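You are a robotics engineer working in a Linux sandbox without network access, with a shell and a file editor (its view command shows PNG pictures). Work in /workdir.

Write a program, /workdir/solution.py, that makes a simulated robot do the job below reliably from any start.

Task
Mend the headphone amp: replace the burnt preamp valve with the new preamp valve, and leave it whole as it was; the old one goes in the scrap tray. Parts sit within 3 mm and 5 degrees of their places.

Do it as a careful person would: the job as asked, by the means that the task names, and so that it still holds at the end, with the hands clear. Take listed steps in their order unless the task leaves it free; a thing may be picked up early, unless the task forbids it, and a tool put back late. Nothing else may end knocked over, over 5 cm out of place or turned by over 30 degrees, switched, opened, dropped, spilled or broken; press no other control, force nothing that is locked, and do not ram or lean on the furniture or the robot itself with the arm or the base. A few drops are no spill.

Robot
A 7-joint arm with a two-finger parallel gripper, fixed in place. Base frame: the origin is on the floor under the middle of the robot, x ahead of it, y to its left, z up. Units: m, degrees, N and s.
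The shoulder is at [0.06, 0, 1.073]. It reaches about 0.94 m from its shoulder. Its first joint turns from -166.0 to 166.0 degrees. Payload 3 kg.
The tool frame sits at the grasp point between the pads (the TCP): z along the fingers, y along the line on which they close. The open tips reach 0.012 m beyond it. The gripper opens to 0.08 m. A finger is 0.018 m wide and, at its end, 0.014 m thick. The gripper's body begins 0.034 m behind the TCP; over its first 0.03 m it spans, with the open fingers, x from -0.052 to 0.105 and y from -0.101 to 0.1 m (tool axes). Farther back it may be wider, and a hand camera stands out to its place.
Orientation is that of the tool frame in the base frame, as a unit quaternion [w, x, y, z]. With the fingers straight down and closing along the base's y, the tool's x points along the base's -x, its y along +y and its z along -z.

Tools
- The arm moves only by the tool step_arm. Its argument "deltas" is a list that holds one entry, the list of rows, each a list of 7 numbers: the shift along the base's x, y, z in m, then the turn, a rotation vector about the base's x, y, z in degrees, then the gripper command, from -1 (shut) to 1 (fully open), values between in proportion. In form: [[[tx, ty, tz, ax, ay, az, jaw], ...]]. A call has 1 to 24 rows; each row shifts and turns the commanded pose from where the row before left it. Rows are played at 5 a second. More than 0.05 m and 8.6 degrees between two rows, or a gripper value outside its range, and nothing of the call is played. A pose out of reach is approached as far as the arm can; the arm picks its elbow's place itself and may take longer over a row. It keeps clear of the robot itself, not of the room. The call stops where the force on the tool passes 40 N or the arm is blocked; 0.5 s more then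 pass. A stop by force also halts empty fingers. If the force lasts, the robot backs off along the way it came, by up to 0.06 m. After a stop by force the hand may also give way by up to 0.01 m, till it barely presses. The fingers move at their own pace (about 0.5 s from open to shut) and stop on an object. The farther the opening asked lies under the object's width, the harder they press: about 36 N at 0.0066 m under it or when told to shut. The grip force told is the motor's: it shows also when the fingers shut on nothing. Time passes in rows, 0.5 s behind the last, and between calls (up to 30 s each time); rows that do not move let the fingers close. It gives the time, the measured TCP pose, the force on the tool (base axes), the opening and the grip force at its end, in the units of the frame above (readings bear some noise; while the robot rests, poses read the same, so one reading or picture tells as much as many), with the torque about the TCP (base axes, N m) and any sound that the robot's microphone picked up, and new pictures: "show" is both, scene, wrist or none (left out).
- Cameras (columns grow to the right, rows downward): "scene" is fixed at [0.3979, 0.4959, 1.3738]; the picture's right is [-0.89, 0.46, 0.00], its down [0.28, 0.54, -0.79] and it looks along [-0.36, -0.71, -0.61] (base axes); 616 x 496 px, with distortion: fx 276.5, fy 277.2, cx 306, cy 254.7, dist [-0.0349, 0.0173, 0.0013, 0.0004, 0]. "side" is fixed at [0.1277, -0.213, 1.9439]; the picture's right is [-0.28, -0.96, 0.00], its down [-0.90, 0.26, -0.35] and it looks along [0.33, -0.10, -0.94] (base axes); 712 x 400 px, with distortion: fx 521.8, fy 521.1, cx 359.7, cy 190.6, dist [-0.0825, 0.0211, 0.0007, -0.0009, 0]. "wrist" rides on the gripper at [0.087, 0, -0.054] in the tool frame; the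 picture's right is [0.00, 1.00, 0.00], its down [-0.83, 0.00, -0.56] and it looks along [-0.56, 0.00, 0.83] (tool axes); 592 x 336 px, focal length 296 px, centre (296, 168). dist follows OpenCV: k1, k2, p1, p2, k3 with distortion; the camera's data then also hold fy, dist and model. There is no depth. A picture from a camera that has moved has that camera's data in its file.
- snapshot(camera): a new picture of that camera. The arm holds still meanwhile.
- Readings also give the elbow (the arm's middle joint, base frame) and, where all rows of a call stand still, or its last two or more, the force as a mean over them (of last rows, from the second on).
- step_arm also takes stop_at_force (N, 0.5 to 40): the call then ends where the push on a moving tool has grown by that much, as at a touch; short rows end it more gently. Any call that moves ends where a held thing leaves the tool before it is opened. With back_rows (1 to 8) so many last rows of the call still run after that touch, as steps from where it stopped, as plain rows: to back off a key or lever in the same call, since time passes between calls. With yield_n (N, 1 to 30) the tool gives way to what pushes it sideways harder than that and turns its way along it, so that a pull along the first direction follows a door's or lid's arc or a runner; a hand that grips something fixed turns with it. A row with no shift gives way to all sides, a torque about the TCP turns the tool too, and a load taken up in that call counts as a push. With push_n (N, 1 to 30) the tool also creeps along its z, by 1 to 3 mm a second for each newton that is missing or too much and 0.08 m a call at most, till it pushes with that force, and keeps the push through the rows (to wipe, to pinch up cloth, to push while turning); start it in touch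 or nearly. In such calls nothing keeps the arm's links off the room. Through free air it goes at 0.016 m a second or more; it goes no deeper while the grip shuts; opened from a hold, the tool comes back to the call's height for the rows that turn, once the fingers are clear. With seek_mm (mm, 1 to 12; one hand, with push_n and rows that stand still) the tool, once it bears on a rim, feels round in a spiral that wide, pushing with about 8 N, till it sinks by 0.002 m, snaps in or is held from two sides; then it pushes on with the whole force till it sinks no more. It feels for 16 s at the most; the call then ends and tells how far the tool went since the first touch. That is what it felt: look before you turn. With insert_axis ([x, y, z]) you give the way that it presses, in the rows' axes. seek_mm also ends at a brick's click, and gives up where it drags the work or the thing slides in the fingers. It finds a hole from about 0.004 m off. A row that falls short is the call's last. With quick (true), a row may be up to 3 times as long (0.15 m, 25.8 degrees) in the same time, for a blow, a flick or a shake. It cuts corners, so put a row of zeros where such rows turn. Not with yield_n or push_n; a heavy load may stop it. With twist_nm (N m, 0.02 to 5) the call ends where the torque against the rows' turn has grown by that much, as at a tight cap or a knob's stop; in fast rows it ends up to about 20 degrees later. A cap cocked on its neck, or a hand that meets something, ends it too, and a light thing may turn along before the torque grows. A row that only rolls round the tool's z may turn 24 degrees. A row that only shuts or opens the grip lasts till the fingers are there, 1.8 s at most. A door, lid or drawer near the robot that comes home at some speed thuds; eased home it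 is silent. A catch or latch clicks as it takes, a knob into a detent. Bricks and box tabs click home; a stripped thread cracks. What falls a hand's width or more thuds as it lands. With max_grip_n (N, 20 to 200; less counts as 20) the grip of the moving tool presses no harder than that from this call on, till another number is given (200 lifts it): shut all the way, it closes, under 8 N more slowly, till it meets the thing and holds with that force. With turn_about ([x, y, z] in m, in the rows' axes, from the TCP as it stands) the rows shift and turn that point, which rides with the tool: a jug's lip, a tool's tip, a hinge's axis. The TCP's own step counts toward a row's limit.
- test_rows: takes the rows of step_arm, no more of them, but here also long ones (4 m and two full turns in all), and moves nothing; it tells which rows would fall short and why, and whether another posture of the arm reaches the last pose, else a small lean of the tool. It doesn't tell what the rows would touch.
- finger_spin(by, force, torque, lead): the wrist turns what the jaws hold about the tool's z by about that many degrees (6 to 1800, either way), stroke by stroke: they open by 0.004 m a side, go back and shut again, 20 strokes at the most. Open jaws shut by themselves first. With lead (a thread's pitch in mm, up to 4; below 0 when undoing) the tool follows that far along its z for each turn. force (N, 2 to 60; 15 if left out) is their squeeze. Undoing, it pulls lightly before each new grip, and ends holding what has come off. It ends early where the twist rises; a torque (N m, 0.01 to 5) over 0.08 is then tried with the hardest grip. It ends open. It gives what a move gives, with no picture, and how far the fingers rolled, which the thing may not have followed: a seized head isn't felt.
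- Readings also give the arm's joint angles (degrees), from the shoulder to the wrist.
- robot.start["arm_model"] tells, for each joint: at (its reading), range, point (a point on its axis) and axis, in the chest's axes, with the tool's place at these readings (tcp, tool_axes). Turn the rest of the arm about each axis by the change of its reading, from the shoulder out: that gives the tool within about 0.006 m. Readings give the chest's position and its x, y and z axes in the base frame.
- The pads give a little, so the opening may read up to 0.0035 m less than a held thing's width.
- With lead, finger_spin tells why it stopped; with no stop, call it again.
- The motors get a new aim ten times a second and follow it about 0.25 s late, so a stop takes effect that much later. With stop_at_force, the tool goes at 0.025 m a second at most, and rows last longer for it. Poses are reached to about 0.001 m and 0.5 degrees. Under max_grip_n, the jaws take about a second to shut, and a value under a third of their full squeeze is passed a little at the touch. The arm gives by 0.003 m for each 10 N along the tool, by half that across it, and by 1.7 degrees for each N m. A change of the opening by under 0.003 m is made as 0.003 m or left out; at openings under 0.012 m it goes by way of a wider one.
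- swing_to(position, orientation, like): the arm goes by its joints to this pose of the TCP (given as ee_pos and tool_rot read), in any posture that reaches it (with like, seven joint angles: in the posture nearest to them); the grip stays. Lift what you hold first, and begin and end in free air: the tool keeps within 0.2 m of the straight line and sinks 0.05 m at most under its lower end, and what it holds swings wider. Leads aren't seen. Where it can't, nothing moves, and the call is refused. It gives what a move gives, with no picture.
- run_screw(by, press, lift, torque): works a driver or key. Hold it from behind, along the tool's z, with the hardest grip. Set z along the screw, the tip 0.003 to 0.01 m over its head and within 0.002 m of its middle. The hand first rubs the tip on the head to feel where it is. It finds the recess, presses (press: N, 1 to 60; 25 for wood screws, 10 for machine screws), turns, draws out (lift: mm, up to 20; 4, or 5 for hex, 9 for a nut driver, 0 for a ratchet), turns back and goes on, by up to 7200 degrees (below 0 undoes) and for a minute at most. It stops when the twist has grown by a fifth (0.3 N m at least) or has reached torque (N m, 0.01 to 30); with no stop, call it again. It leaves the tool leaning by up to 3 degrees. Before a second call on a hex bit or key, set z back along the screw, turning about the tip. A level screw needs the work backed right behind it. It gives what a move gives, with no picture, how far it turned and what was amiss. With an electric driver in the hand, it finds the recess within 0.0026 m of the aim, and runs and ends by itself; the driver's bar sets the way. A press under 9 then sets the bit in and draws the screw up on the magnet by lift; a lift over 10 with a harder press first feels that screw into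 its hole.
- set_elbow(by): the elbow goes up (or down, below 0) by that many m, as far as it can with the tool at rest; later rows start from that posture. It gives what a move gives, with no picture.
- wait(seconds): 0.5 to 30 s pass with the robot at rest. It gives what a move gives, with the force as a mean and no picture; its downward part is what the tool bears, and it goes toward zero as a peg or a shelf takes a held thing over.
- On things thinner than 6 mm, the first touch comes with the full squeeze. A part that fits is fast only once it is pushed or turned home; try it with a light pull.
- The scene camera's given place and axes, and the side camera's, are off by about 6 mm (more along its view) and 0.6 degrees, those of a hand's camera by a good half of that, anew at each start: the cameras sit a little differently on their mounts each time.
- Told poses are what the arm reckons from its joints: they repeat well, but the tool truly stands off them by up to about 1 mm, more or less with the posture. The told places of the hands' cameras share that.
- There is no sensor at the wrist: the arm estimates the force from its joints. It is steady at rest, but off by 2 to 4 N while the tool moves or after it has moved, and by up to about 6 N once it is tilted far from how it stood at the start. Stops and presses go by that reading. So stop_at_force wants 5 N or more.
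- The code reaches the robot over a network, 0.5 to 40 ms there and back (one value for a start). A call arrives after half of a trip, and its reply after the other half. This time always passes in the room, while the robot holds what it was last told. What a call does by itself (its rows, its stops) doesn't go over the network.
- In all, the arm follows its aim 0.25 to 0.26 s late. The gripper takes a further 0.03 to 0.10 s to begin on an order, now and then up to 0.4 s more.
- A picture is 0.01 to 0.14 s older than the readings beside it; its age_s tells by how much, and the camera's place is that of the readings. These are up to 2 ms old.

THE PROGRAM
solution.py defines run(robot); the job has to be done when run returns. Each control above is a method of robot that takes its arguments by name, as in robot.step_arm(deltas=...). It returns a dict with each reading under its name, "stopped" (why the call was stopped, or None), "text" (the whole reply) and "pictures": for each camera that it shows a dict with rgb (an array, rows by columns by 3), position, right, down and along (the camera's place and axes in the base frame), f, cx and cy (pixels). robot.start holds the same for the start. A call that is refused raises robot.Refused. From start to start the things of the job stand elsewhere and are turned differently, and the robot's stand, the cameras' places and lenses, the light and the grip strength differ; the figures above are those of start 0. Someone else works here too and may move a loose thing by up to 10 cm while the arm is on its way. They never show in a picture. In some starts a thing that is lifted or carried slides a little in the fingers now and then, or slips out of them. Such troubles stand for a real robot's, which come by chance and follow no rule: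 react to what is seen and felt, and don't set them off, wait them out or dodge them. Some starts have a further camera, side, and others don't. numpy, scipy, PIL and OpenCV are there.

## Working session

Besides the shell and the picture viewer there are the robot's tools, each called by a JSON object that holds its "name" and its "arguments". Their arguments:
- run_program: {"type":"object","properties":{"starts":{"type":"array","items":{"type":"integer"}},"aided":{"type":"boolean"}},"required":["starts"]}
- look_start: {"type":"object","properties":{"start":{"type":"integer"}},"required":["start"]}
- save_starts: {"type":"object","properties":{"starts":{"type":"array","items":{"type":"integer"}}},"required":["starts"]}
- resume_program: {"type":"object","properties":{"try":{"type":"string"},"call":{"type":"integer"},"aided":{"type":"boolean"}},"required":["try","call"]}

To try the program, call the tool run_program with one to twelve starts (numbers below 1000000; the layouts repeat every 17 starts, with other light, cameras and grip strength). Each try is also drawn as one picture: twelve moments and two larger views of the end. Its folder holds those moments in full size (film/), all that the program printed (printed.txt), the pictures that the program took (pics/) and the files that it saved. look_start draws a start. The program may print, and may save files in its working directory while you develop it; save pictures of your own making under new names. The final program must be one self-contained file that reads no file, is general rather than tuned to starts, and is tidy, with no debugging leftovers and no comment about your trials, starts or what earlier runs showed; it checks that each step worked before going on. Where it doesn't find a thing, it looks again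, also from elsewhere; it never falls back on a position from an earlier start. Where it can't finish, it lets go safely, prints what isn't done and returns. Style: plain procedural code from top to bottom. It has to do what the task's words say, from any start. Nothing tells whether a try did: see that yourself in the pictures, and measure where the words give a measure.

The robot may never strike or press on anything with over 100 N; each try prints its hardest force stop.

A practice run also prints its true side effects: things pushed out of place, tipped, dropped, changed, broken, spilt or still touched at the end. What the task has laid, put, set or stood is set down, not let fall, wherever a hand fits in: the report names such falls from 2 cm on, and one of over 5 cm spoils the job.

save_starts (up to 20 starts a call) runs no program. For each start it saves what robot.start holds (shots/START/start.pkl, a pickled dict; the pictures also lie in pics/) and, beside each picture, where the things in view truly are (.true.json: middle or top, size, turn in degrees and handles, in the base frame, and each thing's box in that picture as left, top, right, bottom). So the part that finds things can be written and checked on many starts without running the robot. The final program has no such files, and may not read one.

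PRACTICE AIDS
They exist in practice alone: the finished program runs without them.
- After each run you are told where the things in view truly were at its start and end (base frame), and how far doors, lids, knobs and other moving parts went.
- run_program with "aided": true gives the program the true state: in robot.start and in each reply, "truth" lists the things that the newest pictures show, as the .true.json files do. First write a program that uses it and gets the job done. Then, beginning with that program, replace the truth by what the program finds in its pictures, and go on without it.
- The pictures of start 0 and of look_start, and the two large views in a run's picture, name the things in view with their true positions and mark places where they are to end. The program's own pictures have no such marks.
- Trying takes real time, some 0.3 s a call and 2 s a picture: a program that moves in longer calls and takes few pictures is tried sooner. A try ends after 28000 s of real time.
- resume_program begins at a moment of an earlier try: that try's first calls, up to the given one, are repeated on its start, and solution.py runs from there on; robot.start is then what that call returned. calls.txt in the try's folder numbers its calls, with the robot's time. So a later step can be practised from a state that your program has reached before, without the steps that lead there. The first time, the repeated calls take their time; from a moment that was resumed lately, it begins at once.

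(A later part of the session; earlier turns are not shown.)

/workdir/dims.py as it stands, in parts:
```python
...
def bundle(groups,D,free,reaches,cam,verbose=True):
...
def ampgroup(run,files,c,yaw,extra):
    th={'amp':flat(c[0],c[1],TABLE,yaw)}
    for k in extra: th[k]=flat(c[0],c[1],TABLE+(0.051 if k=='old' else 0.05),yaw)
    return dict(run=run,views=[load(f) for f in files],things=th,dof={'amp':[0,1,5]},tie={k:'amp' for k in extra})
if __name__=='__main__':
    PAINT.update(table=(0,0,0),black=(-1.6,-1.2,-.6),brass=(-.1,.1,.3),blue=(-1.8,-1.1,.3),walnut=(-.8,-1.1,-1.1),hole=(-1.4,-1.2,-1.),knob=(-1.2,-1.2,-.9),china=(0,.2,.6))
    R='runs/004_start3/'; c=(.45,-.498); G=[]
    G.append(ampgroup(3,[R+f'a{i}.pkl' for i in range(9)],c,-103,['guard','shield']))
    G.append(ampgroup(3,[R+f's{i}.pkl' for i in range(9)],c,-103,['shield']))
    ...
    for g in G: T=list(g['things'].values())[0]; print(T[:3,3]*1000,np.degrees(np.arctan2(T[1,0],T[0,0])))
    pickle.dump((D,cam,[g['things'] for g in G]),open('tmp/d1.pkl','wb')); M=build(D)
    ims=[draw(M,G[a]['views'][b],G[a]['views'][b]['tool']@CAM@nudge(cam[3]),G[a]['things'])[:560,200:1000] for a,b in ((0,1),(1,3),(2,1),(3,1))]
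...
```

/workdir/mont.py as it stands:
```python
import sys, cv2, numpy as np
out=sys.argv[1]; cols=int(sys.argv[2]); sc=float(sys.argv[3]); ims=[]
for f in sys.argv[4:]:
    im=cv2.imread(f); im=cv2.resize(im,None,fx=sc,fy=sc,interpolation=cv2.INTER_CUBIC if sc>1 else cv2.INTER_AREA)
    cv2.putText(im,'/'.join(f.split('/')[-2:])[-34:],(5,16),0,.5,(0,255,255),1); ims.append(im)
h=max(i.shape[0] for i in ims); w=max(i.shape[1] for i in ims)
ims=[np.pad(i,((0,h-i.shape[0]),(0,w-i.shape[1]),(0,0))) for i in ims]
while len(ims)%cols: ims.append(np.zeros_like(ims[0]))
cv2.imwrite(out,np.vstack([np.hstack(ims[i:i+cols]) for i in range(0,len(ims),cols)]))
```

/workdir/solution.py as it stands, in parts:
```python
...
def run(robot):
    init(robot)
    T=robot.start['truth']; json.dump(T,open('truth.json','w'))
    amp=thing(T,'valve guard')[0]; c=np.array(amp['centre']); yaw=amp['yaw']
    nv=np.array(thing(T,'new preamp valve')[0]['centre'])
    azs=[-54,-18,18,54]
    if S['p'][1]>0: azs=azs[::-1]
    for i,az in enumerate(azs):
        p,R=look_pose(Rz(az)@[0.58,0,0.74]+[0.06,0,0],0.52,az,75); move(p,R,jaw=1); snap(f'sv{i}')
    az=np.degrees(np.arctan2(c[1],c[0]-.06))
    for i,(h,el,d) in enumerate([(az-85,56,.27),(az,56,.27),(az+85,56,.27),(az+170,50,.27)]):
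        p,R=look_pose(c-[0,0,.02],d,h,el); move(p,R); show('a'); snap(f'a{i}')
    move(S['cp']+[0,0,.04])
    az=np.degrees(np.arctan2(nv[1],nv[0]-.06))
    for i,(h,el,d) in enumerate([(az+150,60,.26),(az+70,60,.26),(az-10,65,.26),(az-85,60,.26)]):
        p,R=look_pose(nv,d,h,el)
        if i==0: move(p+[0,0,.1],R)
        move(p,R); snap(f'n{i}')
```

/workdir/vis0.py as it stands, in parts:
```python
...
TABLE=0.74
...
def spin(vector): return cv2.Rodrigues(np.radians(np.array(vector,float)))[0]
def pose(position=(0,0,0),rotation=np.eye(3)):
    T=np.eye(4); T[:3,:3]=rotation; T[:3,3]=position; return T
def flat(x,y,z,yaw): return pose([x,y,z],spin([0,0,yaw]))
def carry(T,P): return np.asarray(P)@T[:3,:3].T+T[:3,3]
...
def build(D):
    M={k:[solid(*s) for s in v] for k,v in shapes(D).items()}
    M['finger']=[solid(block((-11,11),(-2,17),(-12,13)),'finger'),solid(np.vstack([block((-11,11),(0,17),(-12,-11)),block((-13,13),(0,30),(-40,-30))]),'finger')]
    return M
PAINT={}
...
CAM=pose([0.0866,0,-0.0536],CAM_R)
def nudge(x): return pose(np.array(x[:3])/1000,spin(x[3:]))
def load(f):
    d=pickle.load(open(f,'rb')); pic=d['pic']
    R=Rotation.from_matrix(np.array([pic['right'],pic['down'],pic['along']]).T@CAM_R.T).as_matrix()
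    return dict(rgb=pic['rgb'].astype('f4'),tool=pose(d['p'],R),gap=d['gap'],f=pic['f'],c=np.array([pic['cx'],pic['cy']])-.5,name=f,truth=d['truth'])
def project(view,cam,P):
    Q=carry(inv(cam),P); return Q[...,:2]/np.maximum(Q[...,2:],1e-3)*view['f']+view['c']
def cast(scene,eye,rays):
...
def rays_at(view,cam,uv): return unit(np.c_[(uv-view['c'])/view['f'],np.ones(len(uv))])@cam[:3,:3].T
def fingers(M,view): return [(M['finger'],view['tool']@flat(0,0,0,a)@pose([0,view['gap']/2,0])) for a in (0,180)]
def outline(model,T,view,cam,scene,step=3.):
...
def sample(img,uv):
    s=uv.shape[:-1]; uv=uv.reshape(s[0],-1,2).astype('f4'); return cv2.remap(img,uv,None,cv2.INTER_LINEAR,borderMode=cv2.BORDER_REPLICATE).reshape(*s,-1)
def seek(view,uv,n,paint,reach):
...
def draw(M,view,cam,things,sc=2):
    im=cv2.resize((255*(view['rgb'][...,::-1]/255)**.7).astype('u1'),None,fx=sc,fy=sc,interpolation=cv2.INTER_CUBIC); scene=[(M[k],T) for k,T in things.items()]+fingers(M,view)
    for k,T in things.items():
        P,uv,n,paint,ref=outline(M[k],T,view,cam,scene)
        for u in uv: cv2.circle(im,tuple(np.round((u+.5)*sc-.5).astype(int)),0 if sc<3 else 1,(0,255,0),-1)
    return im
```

View /workdir/tmp/a.png

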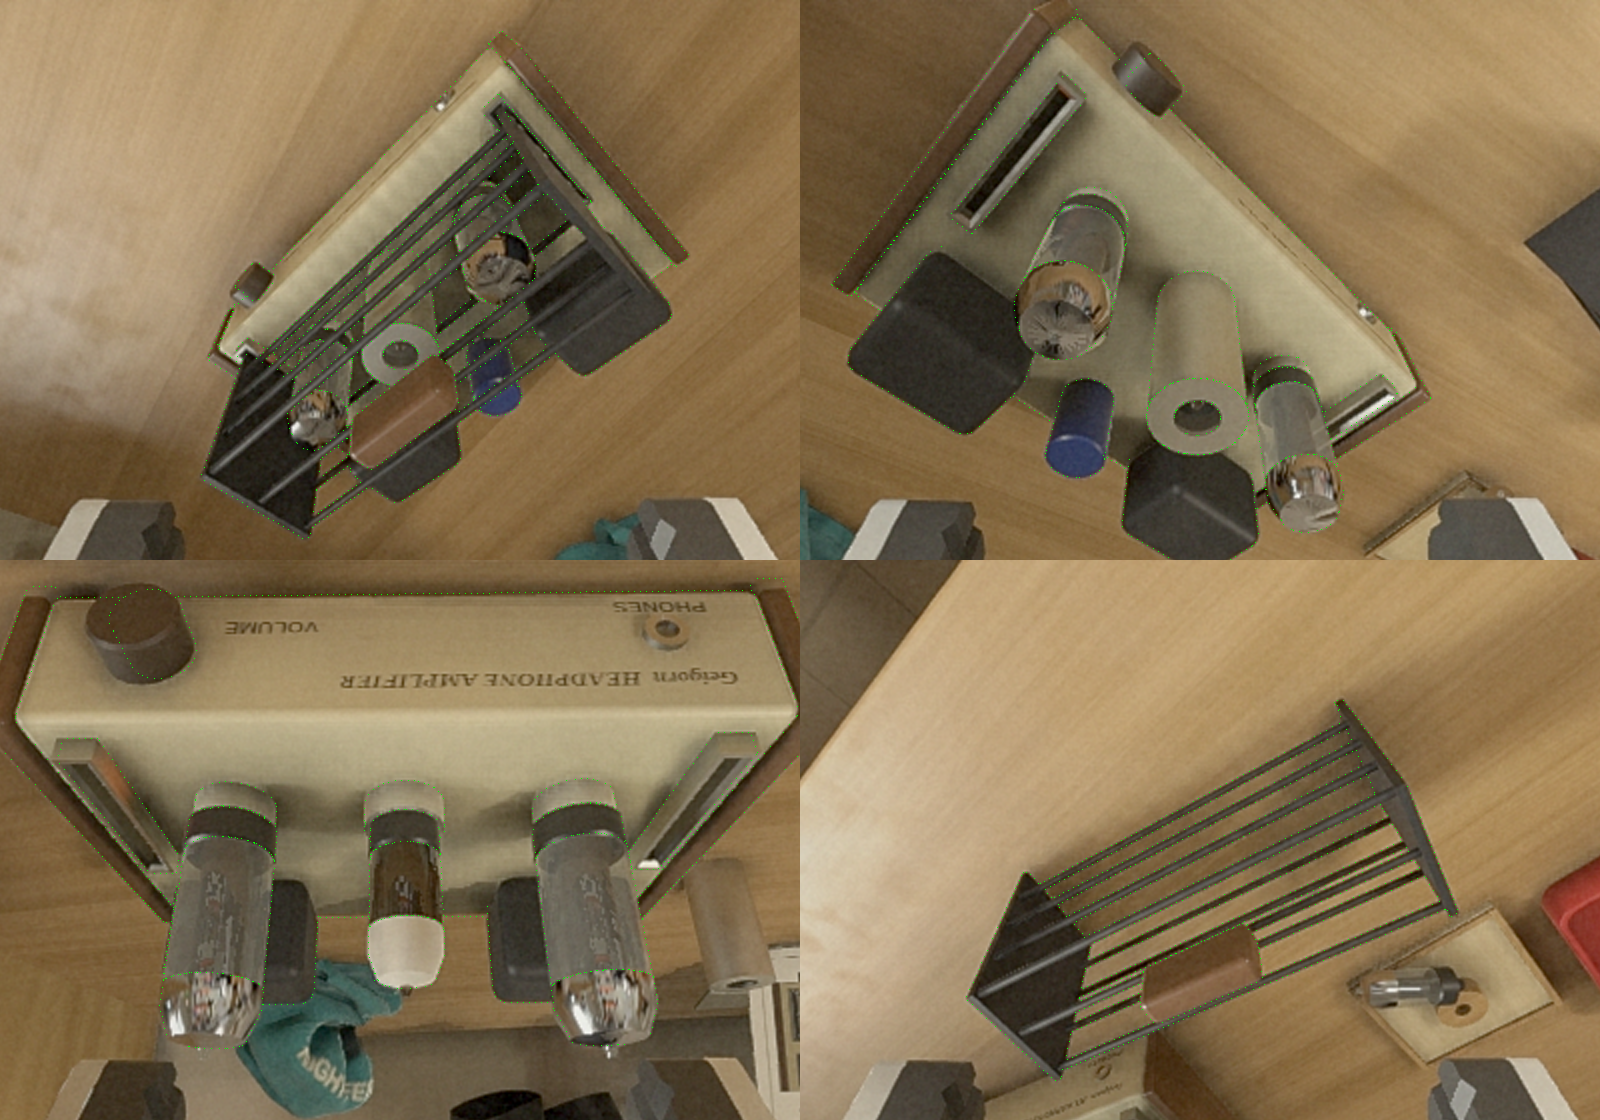

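```bash
cd /workdir; cat > dims2.py <<'E'
src=open('dims.py').read(); exec(src[:src.index("if __name__")])
PAINT.update(table=(0,0,0),black=(-1.6,-1.2,-.6),brass=(-.1,.1,.3),blue=(-1.8,-1.1,.3),walnut=(-.8,-1.1,-1.1),hole=(-1.4,-1.2,-1.),knob=(-1.2,-1.2,-.9),china=(0,.2,.6),ply=(0,.15,.3),beech=(0,0,0),red=(0,-1.3,-.7),glass=(-.7,-.3,.2))
D,cam,_=pickle.load(open('tmp/d1.pkl','rb')); D.update(knx=68,knr=11,knz=26,kz0=3)
G=[];GN=[]
def tr(views,name):
    for v in views:
        for t in v['truth'] or []:
            if t['name']==name: return t
for s in (0,1,2,4,5,6,7,8):
    R=f'runs/006_start{s}/'; T=json.load(open(R+'truth.json')); g=[t for t in T if t['name']=='valve guard'][0]
    G.append(ampgroup(s,[R+f'a{i}.pkl' for i in range(4)],g['centre'],g['yaw'],['guard','shield'])); cam[s]=np.zeros(6)
bundle(G,D,[],[10,8,6,4,3],cam,False); bundle(G,D,'knx knr knz kny kz0 cz0'.split(),[3,3,2,2],cam,False); print({k:round(D[k],1) for k in 'knx knr knz kny kz0 cz0'.split()})
M=build(D)
for g in G:
    s=g['run']; T=g['things']['amp']; t=tr(g['views'],'valve guard'); print(s,cam[s],(T[:2,3]-t['centre'][:2])*1000,round(np.degrees(np.arctan2(T[1,0],T[0,0]))-t['yaw'],2))
    V=[load(f'runs/006_start{s}/n{i}.pkl') for i in range(4)]; b=tr(V,'valve board'); y=tr(V,'scrap tray inside'); n=tr(V,'new preamp valve')
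    best=[]
    for h in range(0,360,10):
        T=pose(n['centre'],spin([0,0,h])@spin([0,n['tilt'],0]))@pose([0,0,-.03]); sc=0
        for v in V:
            c=v['tool']@CAM@nudge(cam[s]); u=project(v,c,carry(T,[[0,0,.011],[0,0,.015],[0,0,.004]])); sc+=sample(v['rgb'],u).mean()
        best.append((sc,h,T))
    _,h,T=min(best,key=lambda x:x[0])
    GN.append(dict(run=s,views=V,things={'board':flat(*b['centre'][:2],TABLE,b['yaw']),'tray':flat(*y['top'][:2],TABLE,y['yaw']),'new':T},dof={'board':[0,1,5],'tray':[0,1,5],'new':[0,1,2,3,4]}))
free='bw bi bz bfz hor hoz hohr yx yy yz yr vpr vpt vpz vb0 vb1 vbr vg1 vgr'.split()
D.update(vb0=8,vbr=10.6)
bundle(G+GN,D,[],[5,4],cam,False); bundle(G+GN,D,free[:11]+['vpr'],[4,3,3,2,2],cam); print({k:round(D[k],1) for k in free})
for g in GN:
    n=tr(g['views'],'new preamp valve'); T=g['things']['new']; b=tr(g['views'],'valve board')
    print(g['run'],(carry(T,[0,0,.03])-n['centre'])*1000,n['tilt'],round(np.degrees(np.arccos(T[2,2])),1),n['yaw'],round(np.degrees(np.arctan2(T[1,2],T[0,2]))),(g['things']['board'][:2,3]-b['centre'][:2])*1000)
pickle.dump((D,cam,[(g['run'],[v['name'] for v in g['views']],g['things']) for g in G+GN]),open('tmp/d2.pkl','wb')); M=build(D)
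ims=[draw(M,g['views'][i%4],g['views'][i%4]['tool']@CAM@nudge(cam[g['run']]),g['things'],3)[330:690,680:1100] for i,g in enumerate(GN)]
cv2.imwrite('tmp/a.png',np.vstack([np.hstack(ims[:4]),np.hstack(ims[4:])]))
E
time OMP_NUM_THREADS=1 python3 dims2.py; python3 mont.py tmp/b.png 4 0.75 runs/006_start{0,2,5,7}/sv?.png
```

```text
{'knx': 68.2, 'knr': 11.4, 'knz': 26.6, 'kny': -50.8, 'kz0': 3.7, 'cz0': 4.8}
0 [-0.556 -1.902 -4.181 -1.037  0.911  0.658] [ 0.17 -0.74] -1.32
1 [-2.141  2.97   1.526 -0.326 -0.041  0.076] [0.527 0.083] 0.13
2 [-3.252  1.278 -0.329  0.039 -0.294  0.187] [-0.273  1.317] -0.07
4 [ 0.558 -0.593  6.254 -0.27   0.243  0.148] [-0.36  -0.394] 0.61
5 [-0.032 -2.201 -2.003  0.417  0.291  0.235] [ 0.062 -0.209] 0.42
6 [ 0.652  0.651 -6.389  0.04  -0.136 -0.091] [-0.476 -0.318] -0.33
7 [ 2.241 -0.498 -2.044  0.154  0.611 -0.051] [-0.359  0.075] 0.22
8 [ 1.762  5.348  3.29   1.89  -0.737 -0.518] [ 0.043 -0.094] 0.78
4 59544 med 0.495
3 59886 med 0.417
3 61720 med 0.402
2 61063 med 0.36
2 61062 med 0.337
{'bw': 45.1, 'bi': 40.6, 'bz': 6.8, 'bfz': 7.1, 'hor': 14.1, 'hoz': 18.0, 'hohr': 4.2, 'yx': 54.3, 'yy': 49.6, 'yz': 23.9, 'yr': 7.8, 'vpr': 3.7, 'vpt': 2.2, 'vpz': 2.5, 'vb0': 8, 'vb1': 18.5, 'vbr': 10.6, 'vg1': 41.0, 'vgr': 10.5}
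0 [-0.684 -0.538  1.044] 97 96.4 12.0 -85 [ 0.233 -0.467]
1 [-0.375 -0.115  0.006] 97 96.6 58.0 -32 [ 0.113 -0.05 ]
2 [-0.338  0.511 -0.133] 111 110.1 125.0 39 [-0.539  1.241]
4 [-0.703 -0.007 -0.319] 90 90.4 -102.0 -13 [-0.256  0.353]
5 [ 0.242 -0.351  0.102] 90 90.1 -1.0 -91 [ 0.146 -0.514]
6 [-0.487 -0.379  0.217] 90 90.0 72.0 -18 [-0.299 -0.237]
7 [-0.037 -0.277 -0.46 ] 90 90.7 -50.0 -140 [ 0.627 -0.232]
8 [ 1.392 -0.809 -2.884] 93 93.3 171.0 77 [ 0.604 -0.294]
real	0m24.191s
user	0m21.659s
sys	0m2.534s
```

View /workdir/tmp/a.png

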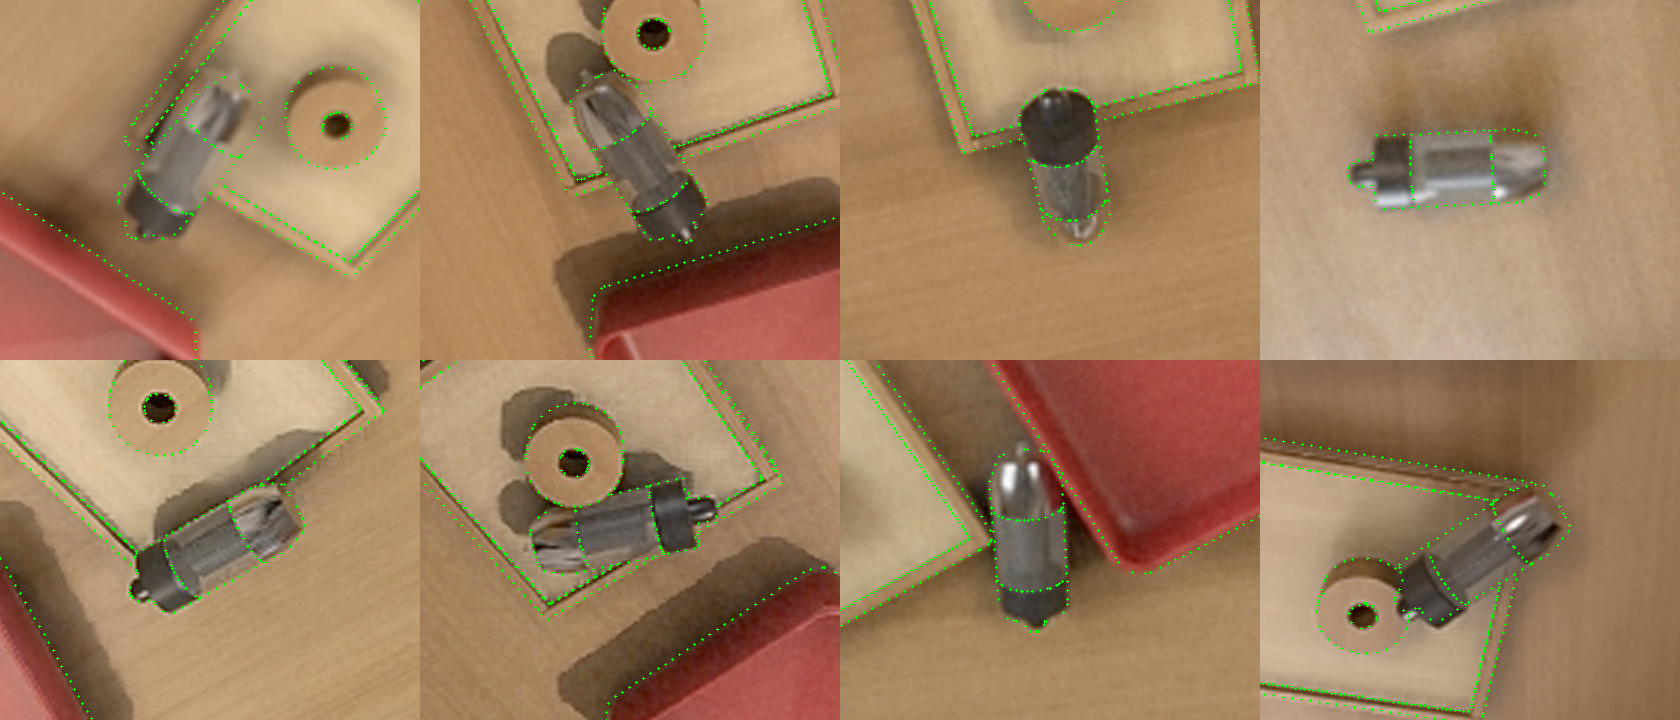

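View /workdir/tmp/b.png

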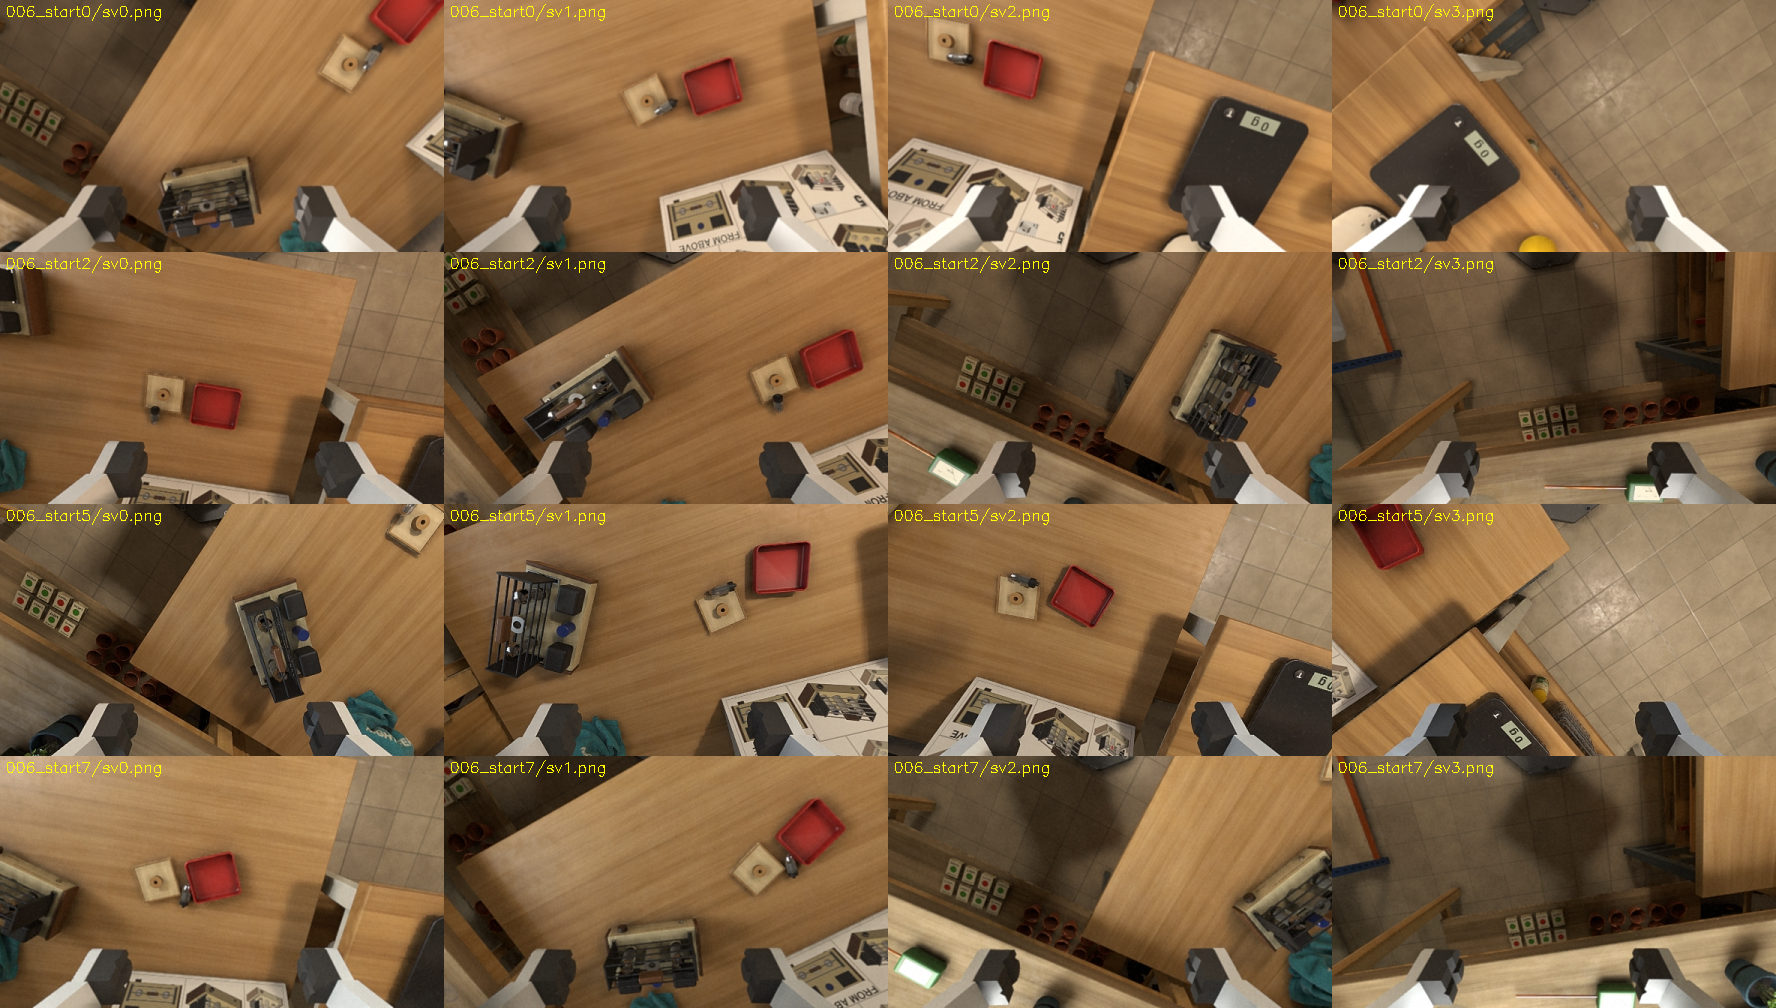

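```bash
cd /workdir; cat > t1.py <<'E'
src=open('dims.py').read(); exec(src[:src.index("if __name__")])
PAINT.update(table=(0,0,0),black=(-1.6,-1.2,-.6),brass=(-.1,.1,.3),blue=(-1.8,-1.1,.3),walnut=(-.8,-1.1,-1.1),hole=(-1.4,-1.2,-1.),knob=(-1.2,-1.2,-.9),china=(0,.2,.6),ply=(0,.15,.3),beech=(0,0,0),red=(0,-1.3,-.7),glass=(-.7,-.3,.2))
D,cam,GG=pickle.load(open('tmp/d2.pkl','rb')); M=build(D); G=[]
for run,names,things in GG:
    V=[load(n) for n in names]
    if 'amp' in things: G.append(dict(run=run,views=V[:3],things=things,dof={'amp':[0,1,5]},tie={'guard':'amp','shield':'amp'},all=V)); cam[run]=np.zeros(6)
    else: G.append(dict(run=run,views=V,things=things,dof={'board':[0,1,5],'tray':[0,1,5],'new':[0,1,2,3,4]},all=V))
bundle(G[:8],D,[],[12,10,8,8,6,4,3,2],cam,False)
bundle(G,D,[],[6,4,3,2,2],cam,False)
for g in G:
    out=[]
    for v in g['all']:
        c=v['tool']@CAM@nudge(cam[g['run']]); scene=[(M[k],T) for k,T in g['things'].items()]+fingers(M,v); o=[]
        for k,T in g['things'].items():
            P,uv,n,paint,ref=outline(M[k],T,v,c,scene); off,w=seek(v,uv,n,paint,4); o.append(off[w>.5])
        out.append(np.median(np.abs(np.concatenate(o))))
    print(g['run'],np.array(out).round(2),cam[g['run']].round(2),[pickle.load(open(v['name'],'rb'))['pic']['age_s'] for v in g['all']])
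pickle.dump((D,cam,[(g['run'],[v['name'] for v in g['all']],g['things']) for g in G]),open('tmp/d3.pkl','wb'))
# colour stats
st={}
for g in G:
    for v in g['views']:
        c=v['tool']@CAM@nudge(cam[g['run']]); scene=[(M[k],T) for k,T in g['things'].items()]+fingers(M,v)
        uv=np.stack(np.meshgrid(np.arange(100,500,2.),np.arange(10,326,2.)),-1); sh=uv.shape[:2]; uv=uv.reshape(-1,2)
        d,p=cast(scene,c[:3,3],rays_at(v,c,uv)); L=np.log(cv2.GaussianBlur(v['rgb'],(0,0),1)[10:326:2,100:500:2].reshape(-1,3)+8)
        ref=np.median(L[p=='table'],0); st.setdefault('ref',[]).append(ref[None])
        for m in set(p):
            k=cv2.erode((p==m).reshape(sh).astype('u1'),np.ones((3,3))).ravel()>0 if m!='hole' else p==m
            if k.sum()>3: st.setdefault(m,[]).append(L[k][np.random.randint(k.sum(),size=60)]-ref)
F=np.array([[1/3,1/3,1/3],[1,-1,0],[0,1,-1]])
for m,x in st.items():
    x=np.vstack(x); f=x@F.T; print(m.ljust(7),np.median(x,0).round(2),'lum',np.percentile(f[:,0],[5,50,95]).round(2),'rg',np.percentile(f[:,1],[5,50,95]).round(2),'gb',np.percentile(f[:,2],[5,50,95]).round(2))
E
time OMP_NUM_THREADS=1 python3 t1.py
```

```text
0 [0.44 0.3  0.37 0.36] [ 3.85  2.57 -1.27 -0.23  0.4  -0.53] [0.122, 0.111, 0.125, 0.114]
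1 [0.28 0.23 0.33 0.3 ] [-2.12  2.84  1.56 -0.37 -0.05  0.02] [0.033, 0.027, 0.055, 0.046]
2 [0.34 0.36 0.21 0.42] [-3.83  1.41 -0.41  0.08 -0.17  0.2 ] [0.048, 0.024, 0.042, 0.028]
4 [0.76 0.45 0.35 0.48] [ 0.91 -0.68  6.31 -0.29  0.13  0.36] [0.078, 0.083, 0.103, 0.091]
5 [0.26 0.4  0.25 0.33] [-0.49 -2.34 -2.17  0.39  0.39  0.1 ] [0.031, 0.032, 0.022, 0.046]
6 [0.25 0.28 0.26 0.34] [ 0.11  0.07 -6.47 -0.06 -0.03 -0.18] [0.03, 0.052, 0.041, 0.029]
7 [0.74 0.34 0.29 0.57] [ 3.53 -1.01 -2.16 -0.01  0.36  0.13] [0.105, 0.086, 0.09, 0.085]
8 [0.36 0.35 0.22 0.32] [-2.58 -2.73  4.44  0.61 -0.1   0.14] [0.017, 0.015, 0.045, 0.029]
0 [0.63 0.4  0.41 0.77] [ 3.85  2.57 -1.27 -0.23  0.4  -0.53] [0.116, 0.127, 0.104, 0.115]
1 [0.4  0.26 0.33 0.39] [-2.12  2.84  1.56 -0.37 -0.05  0.02] [0.049, 0.039, 0.053, 0.057]
2 [0.29 0.39 0.23 0.44] [-3.83  1.41 -0.41  0.08 -0.17  0.2 ] [0.043, 0.047, 0.017, 0.02]Traceback (most recent call last):
  File "/workdir/t1.py", line 15, in <module>
    P,uv,n,paint,ref=outline(M[k],T,v,c,scene); off,w=seek(v,uv,n,paint,4); o.append(off[w>.5])
                                                      ~~~~^^^^^^^^^^^^^^^^
  File "<string>", line 100, in seek
  File "<string>", line 97, in sample
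ValueError: cannot reshape array of size 0 into shape (0,newaxis,2)

real	0m16.014s
user	0m14.249s
sys	0m1.759s
```

```bash
cd /workdir; sed -i 's/P,uv,n,paint,ref=outline(M\[k\],T,v,c,scene); off,w=seek(v,uv,n,paint,4); o.append(off\[w>.5\])/P,uv,n,paint,ref=outline(M[k],T,v,c,scene); off,w=seek(v,uv,n,paint,4) if len(P) else (np.zeros(0),np.zeros(0)); o.append(off[w>.5])/' t1.py; OMP_NUM_THREADS=1 python3 t1.py | tail -19
```

```text
7 [0.35 0.33 0.54 0.84] [ 3.53 -1.01 -2.16 -0.01  0.36  0.13] [0.095, 0.104, 0.103, 0.079]
8 [0.36 0.35 0.35 0.41] [-2.58 -2.73  4.44  0.61 -0.1   0.14] [0.034, 0.028, 0.045, 0.038]
ref     [4.96 4.65 4.21] lum [4.39 4.61 4.82] rg [0.26 0.32 0.38] gb [0.36 0.44 0.53]
brass   [-0.04  0.14  0.26] lum [-0.76  0.13  0.49] rg [-0.23 -0.17 -0.09] gb [-0.25 -0.15  0.01]
handle  [-0.39 -0.46 -0.41] lum [-0.87 -0.42  0.44] rg [-0.14  0.06  0.18] gb [-0.29 -0.06  0.14]
walnut  [-0.51 -0.56 -0.5 ] lum [-1.04 -0.52 -0.14] rg [-0.06  0.05  0.12] gb [-0.24 -0.07  0.14]
black   [-1.14 -0.94 -0.61] lum [-1.38 -0.89 -0.23] rg [-0.29 -0.2  -0.1 ] gb [-0.43 -0.33 -0.16]
blue    [-1.15 -0.75  0.18] lum [-1.31 -0.57  0.11] rg [-0.47 -0.36 -0.19] gb [-1.02 -0.84 -0.45]
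lid     [-0.17  0.04  0.33] lum [-0.22  0.06  1.15] rg [-0.3  -0.21 -0.16] gb [-0.4  -0.29 -0.23]
table   [0. 0. 0.] lum [-0.58  0.    0.31] rg [-0.09 -0.    0.05] gb [-0.16  0.01  0.13]
finger  [-0.54 -0.39 -0.17] lum [-1.14 -0.36  0.61] rg [-0.3  -0.18  0.02] gb [-0.43 -0.28  0.04]
steel   [-0.32 -0.16 -0.01] lum [-0.5  -0.17  0.07] rg [-0.22 -0.17 -0.1 ] gb [-0.25 -0.13 -0.  ]
chrome  [-0.51 -0.38 -0.14] lum [-1.18 -0.34  0.36] rg [-0.27 -0.17  0.  ] gb [-0.42 -0.29 -0.02]
hole    [-0.87 -0.82 -0.72] lum [-1.74 -0.82 -0.22] rg [-0.23  0.01  0.2 ] gb [-0.31 -0.03  0.23]
glass   [-0.6  -0.38 -0.08] lum [-0.7  -0.35  0.04] rg [-0.28 -0.21 -0.14] gb [-0.4  -0.3  -0.16]
knob    [-0.82 -0.75 -0.59] lum [-1.16 -0.71 -0.25] rg [-0.21 -0.08  0.03] gb [-0.35 -0.19  0.03]
ply     [0.18 0.31 0.44] lum [0.   0.31 0.47] rg [-0.16 -0.13 -0.1 ] gb [-0.18 -0.13 -0.09]
beech   [0.01 0.02 0.02] lum [-0.47  0.02  0.18] rg [-0.08 -0.    0.04] gb [-0.13 -0.    0.07]
red     [-0.09 -0.79 -0.48] lum [-1.33 -0.45 -0.02] rg [0.29 0.71 1.05] gb [-0.38 -0.31 -0.18]
```

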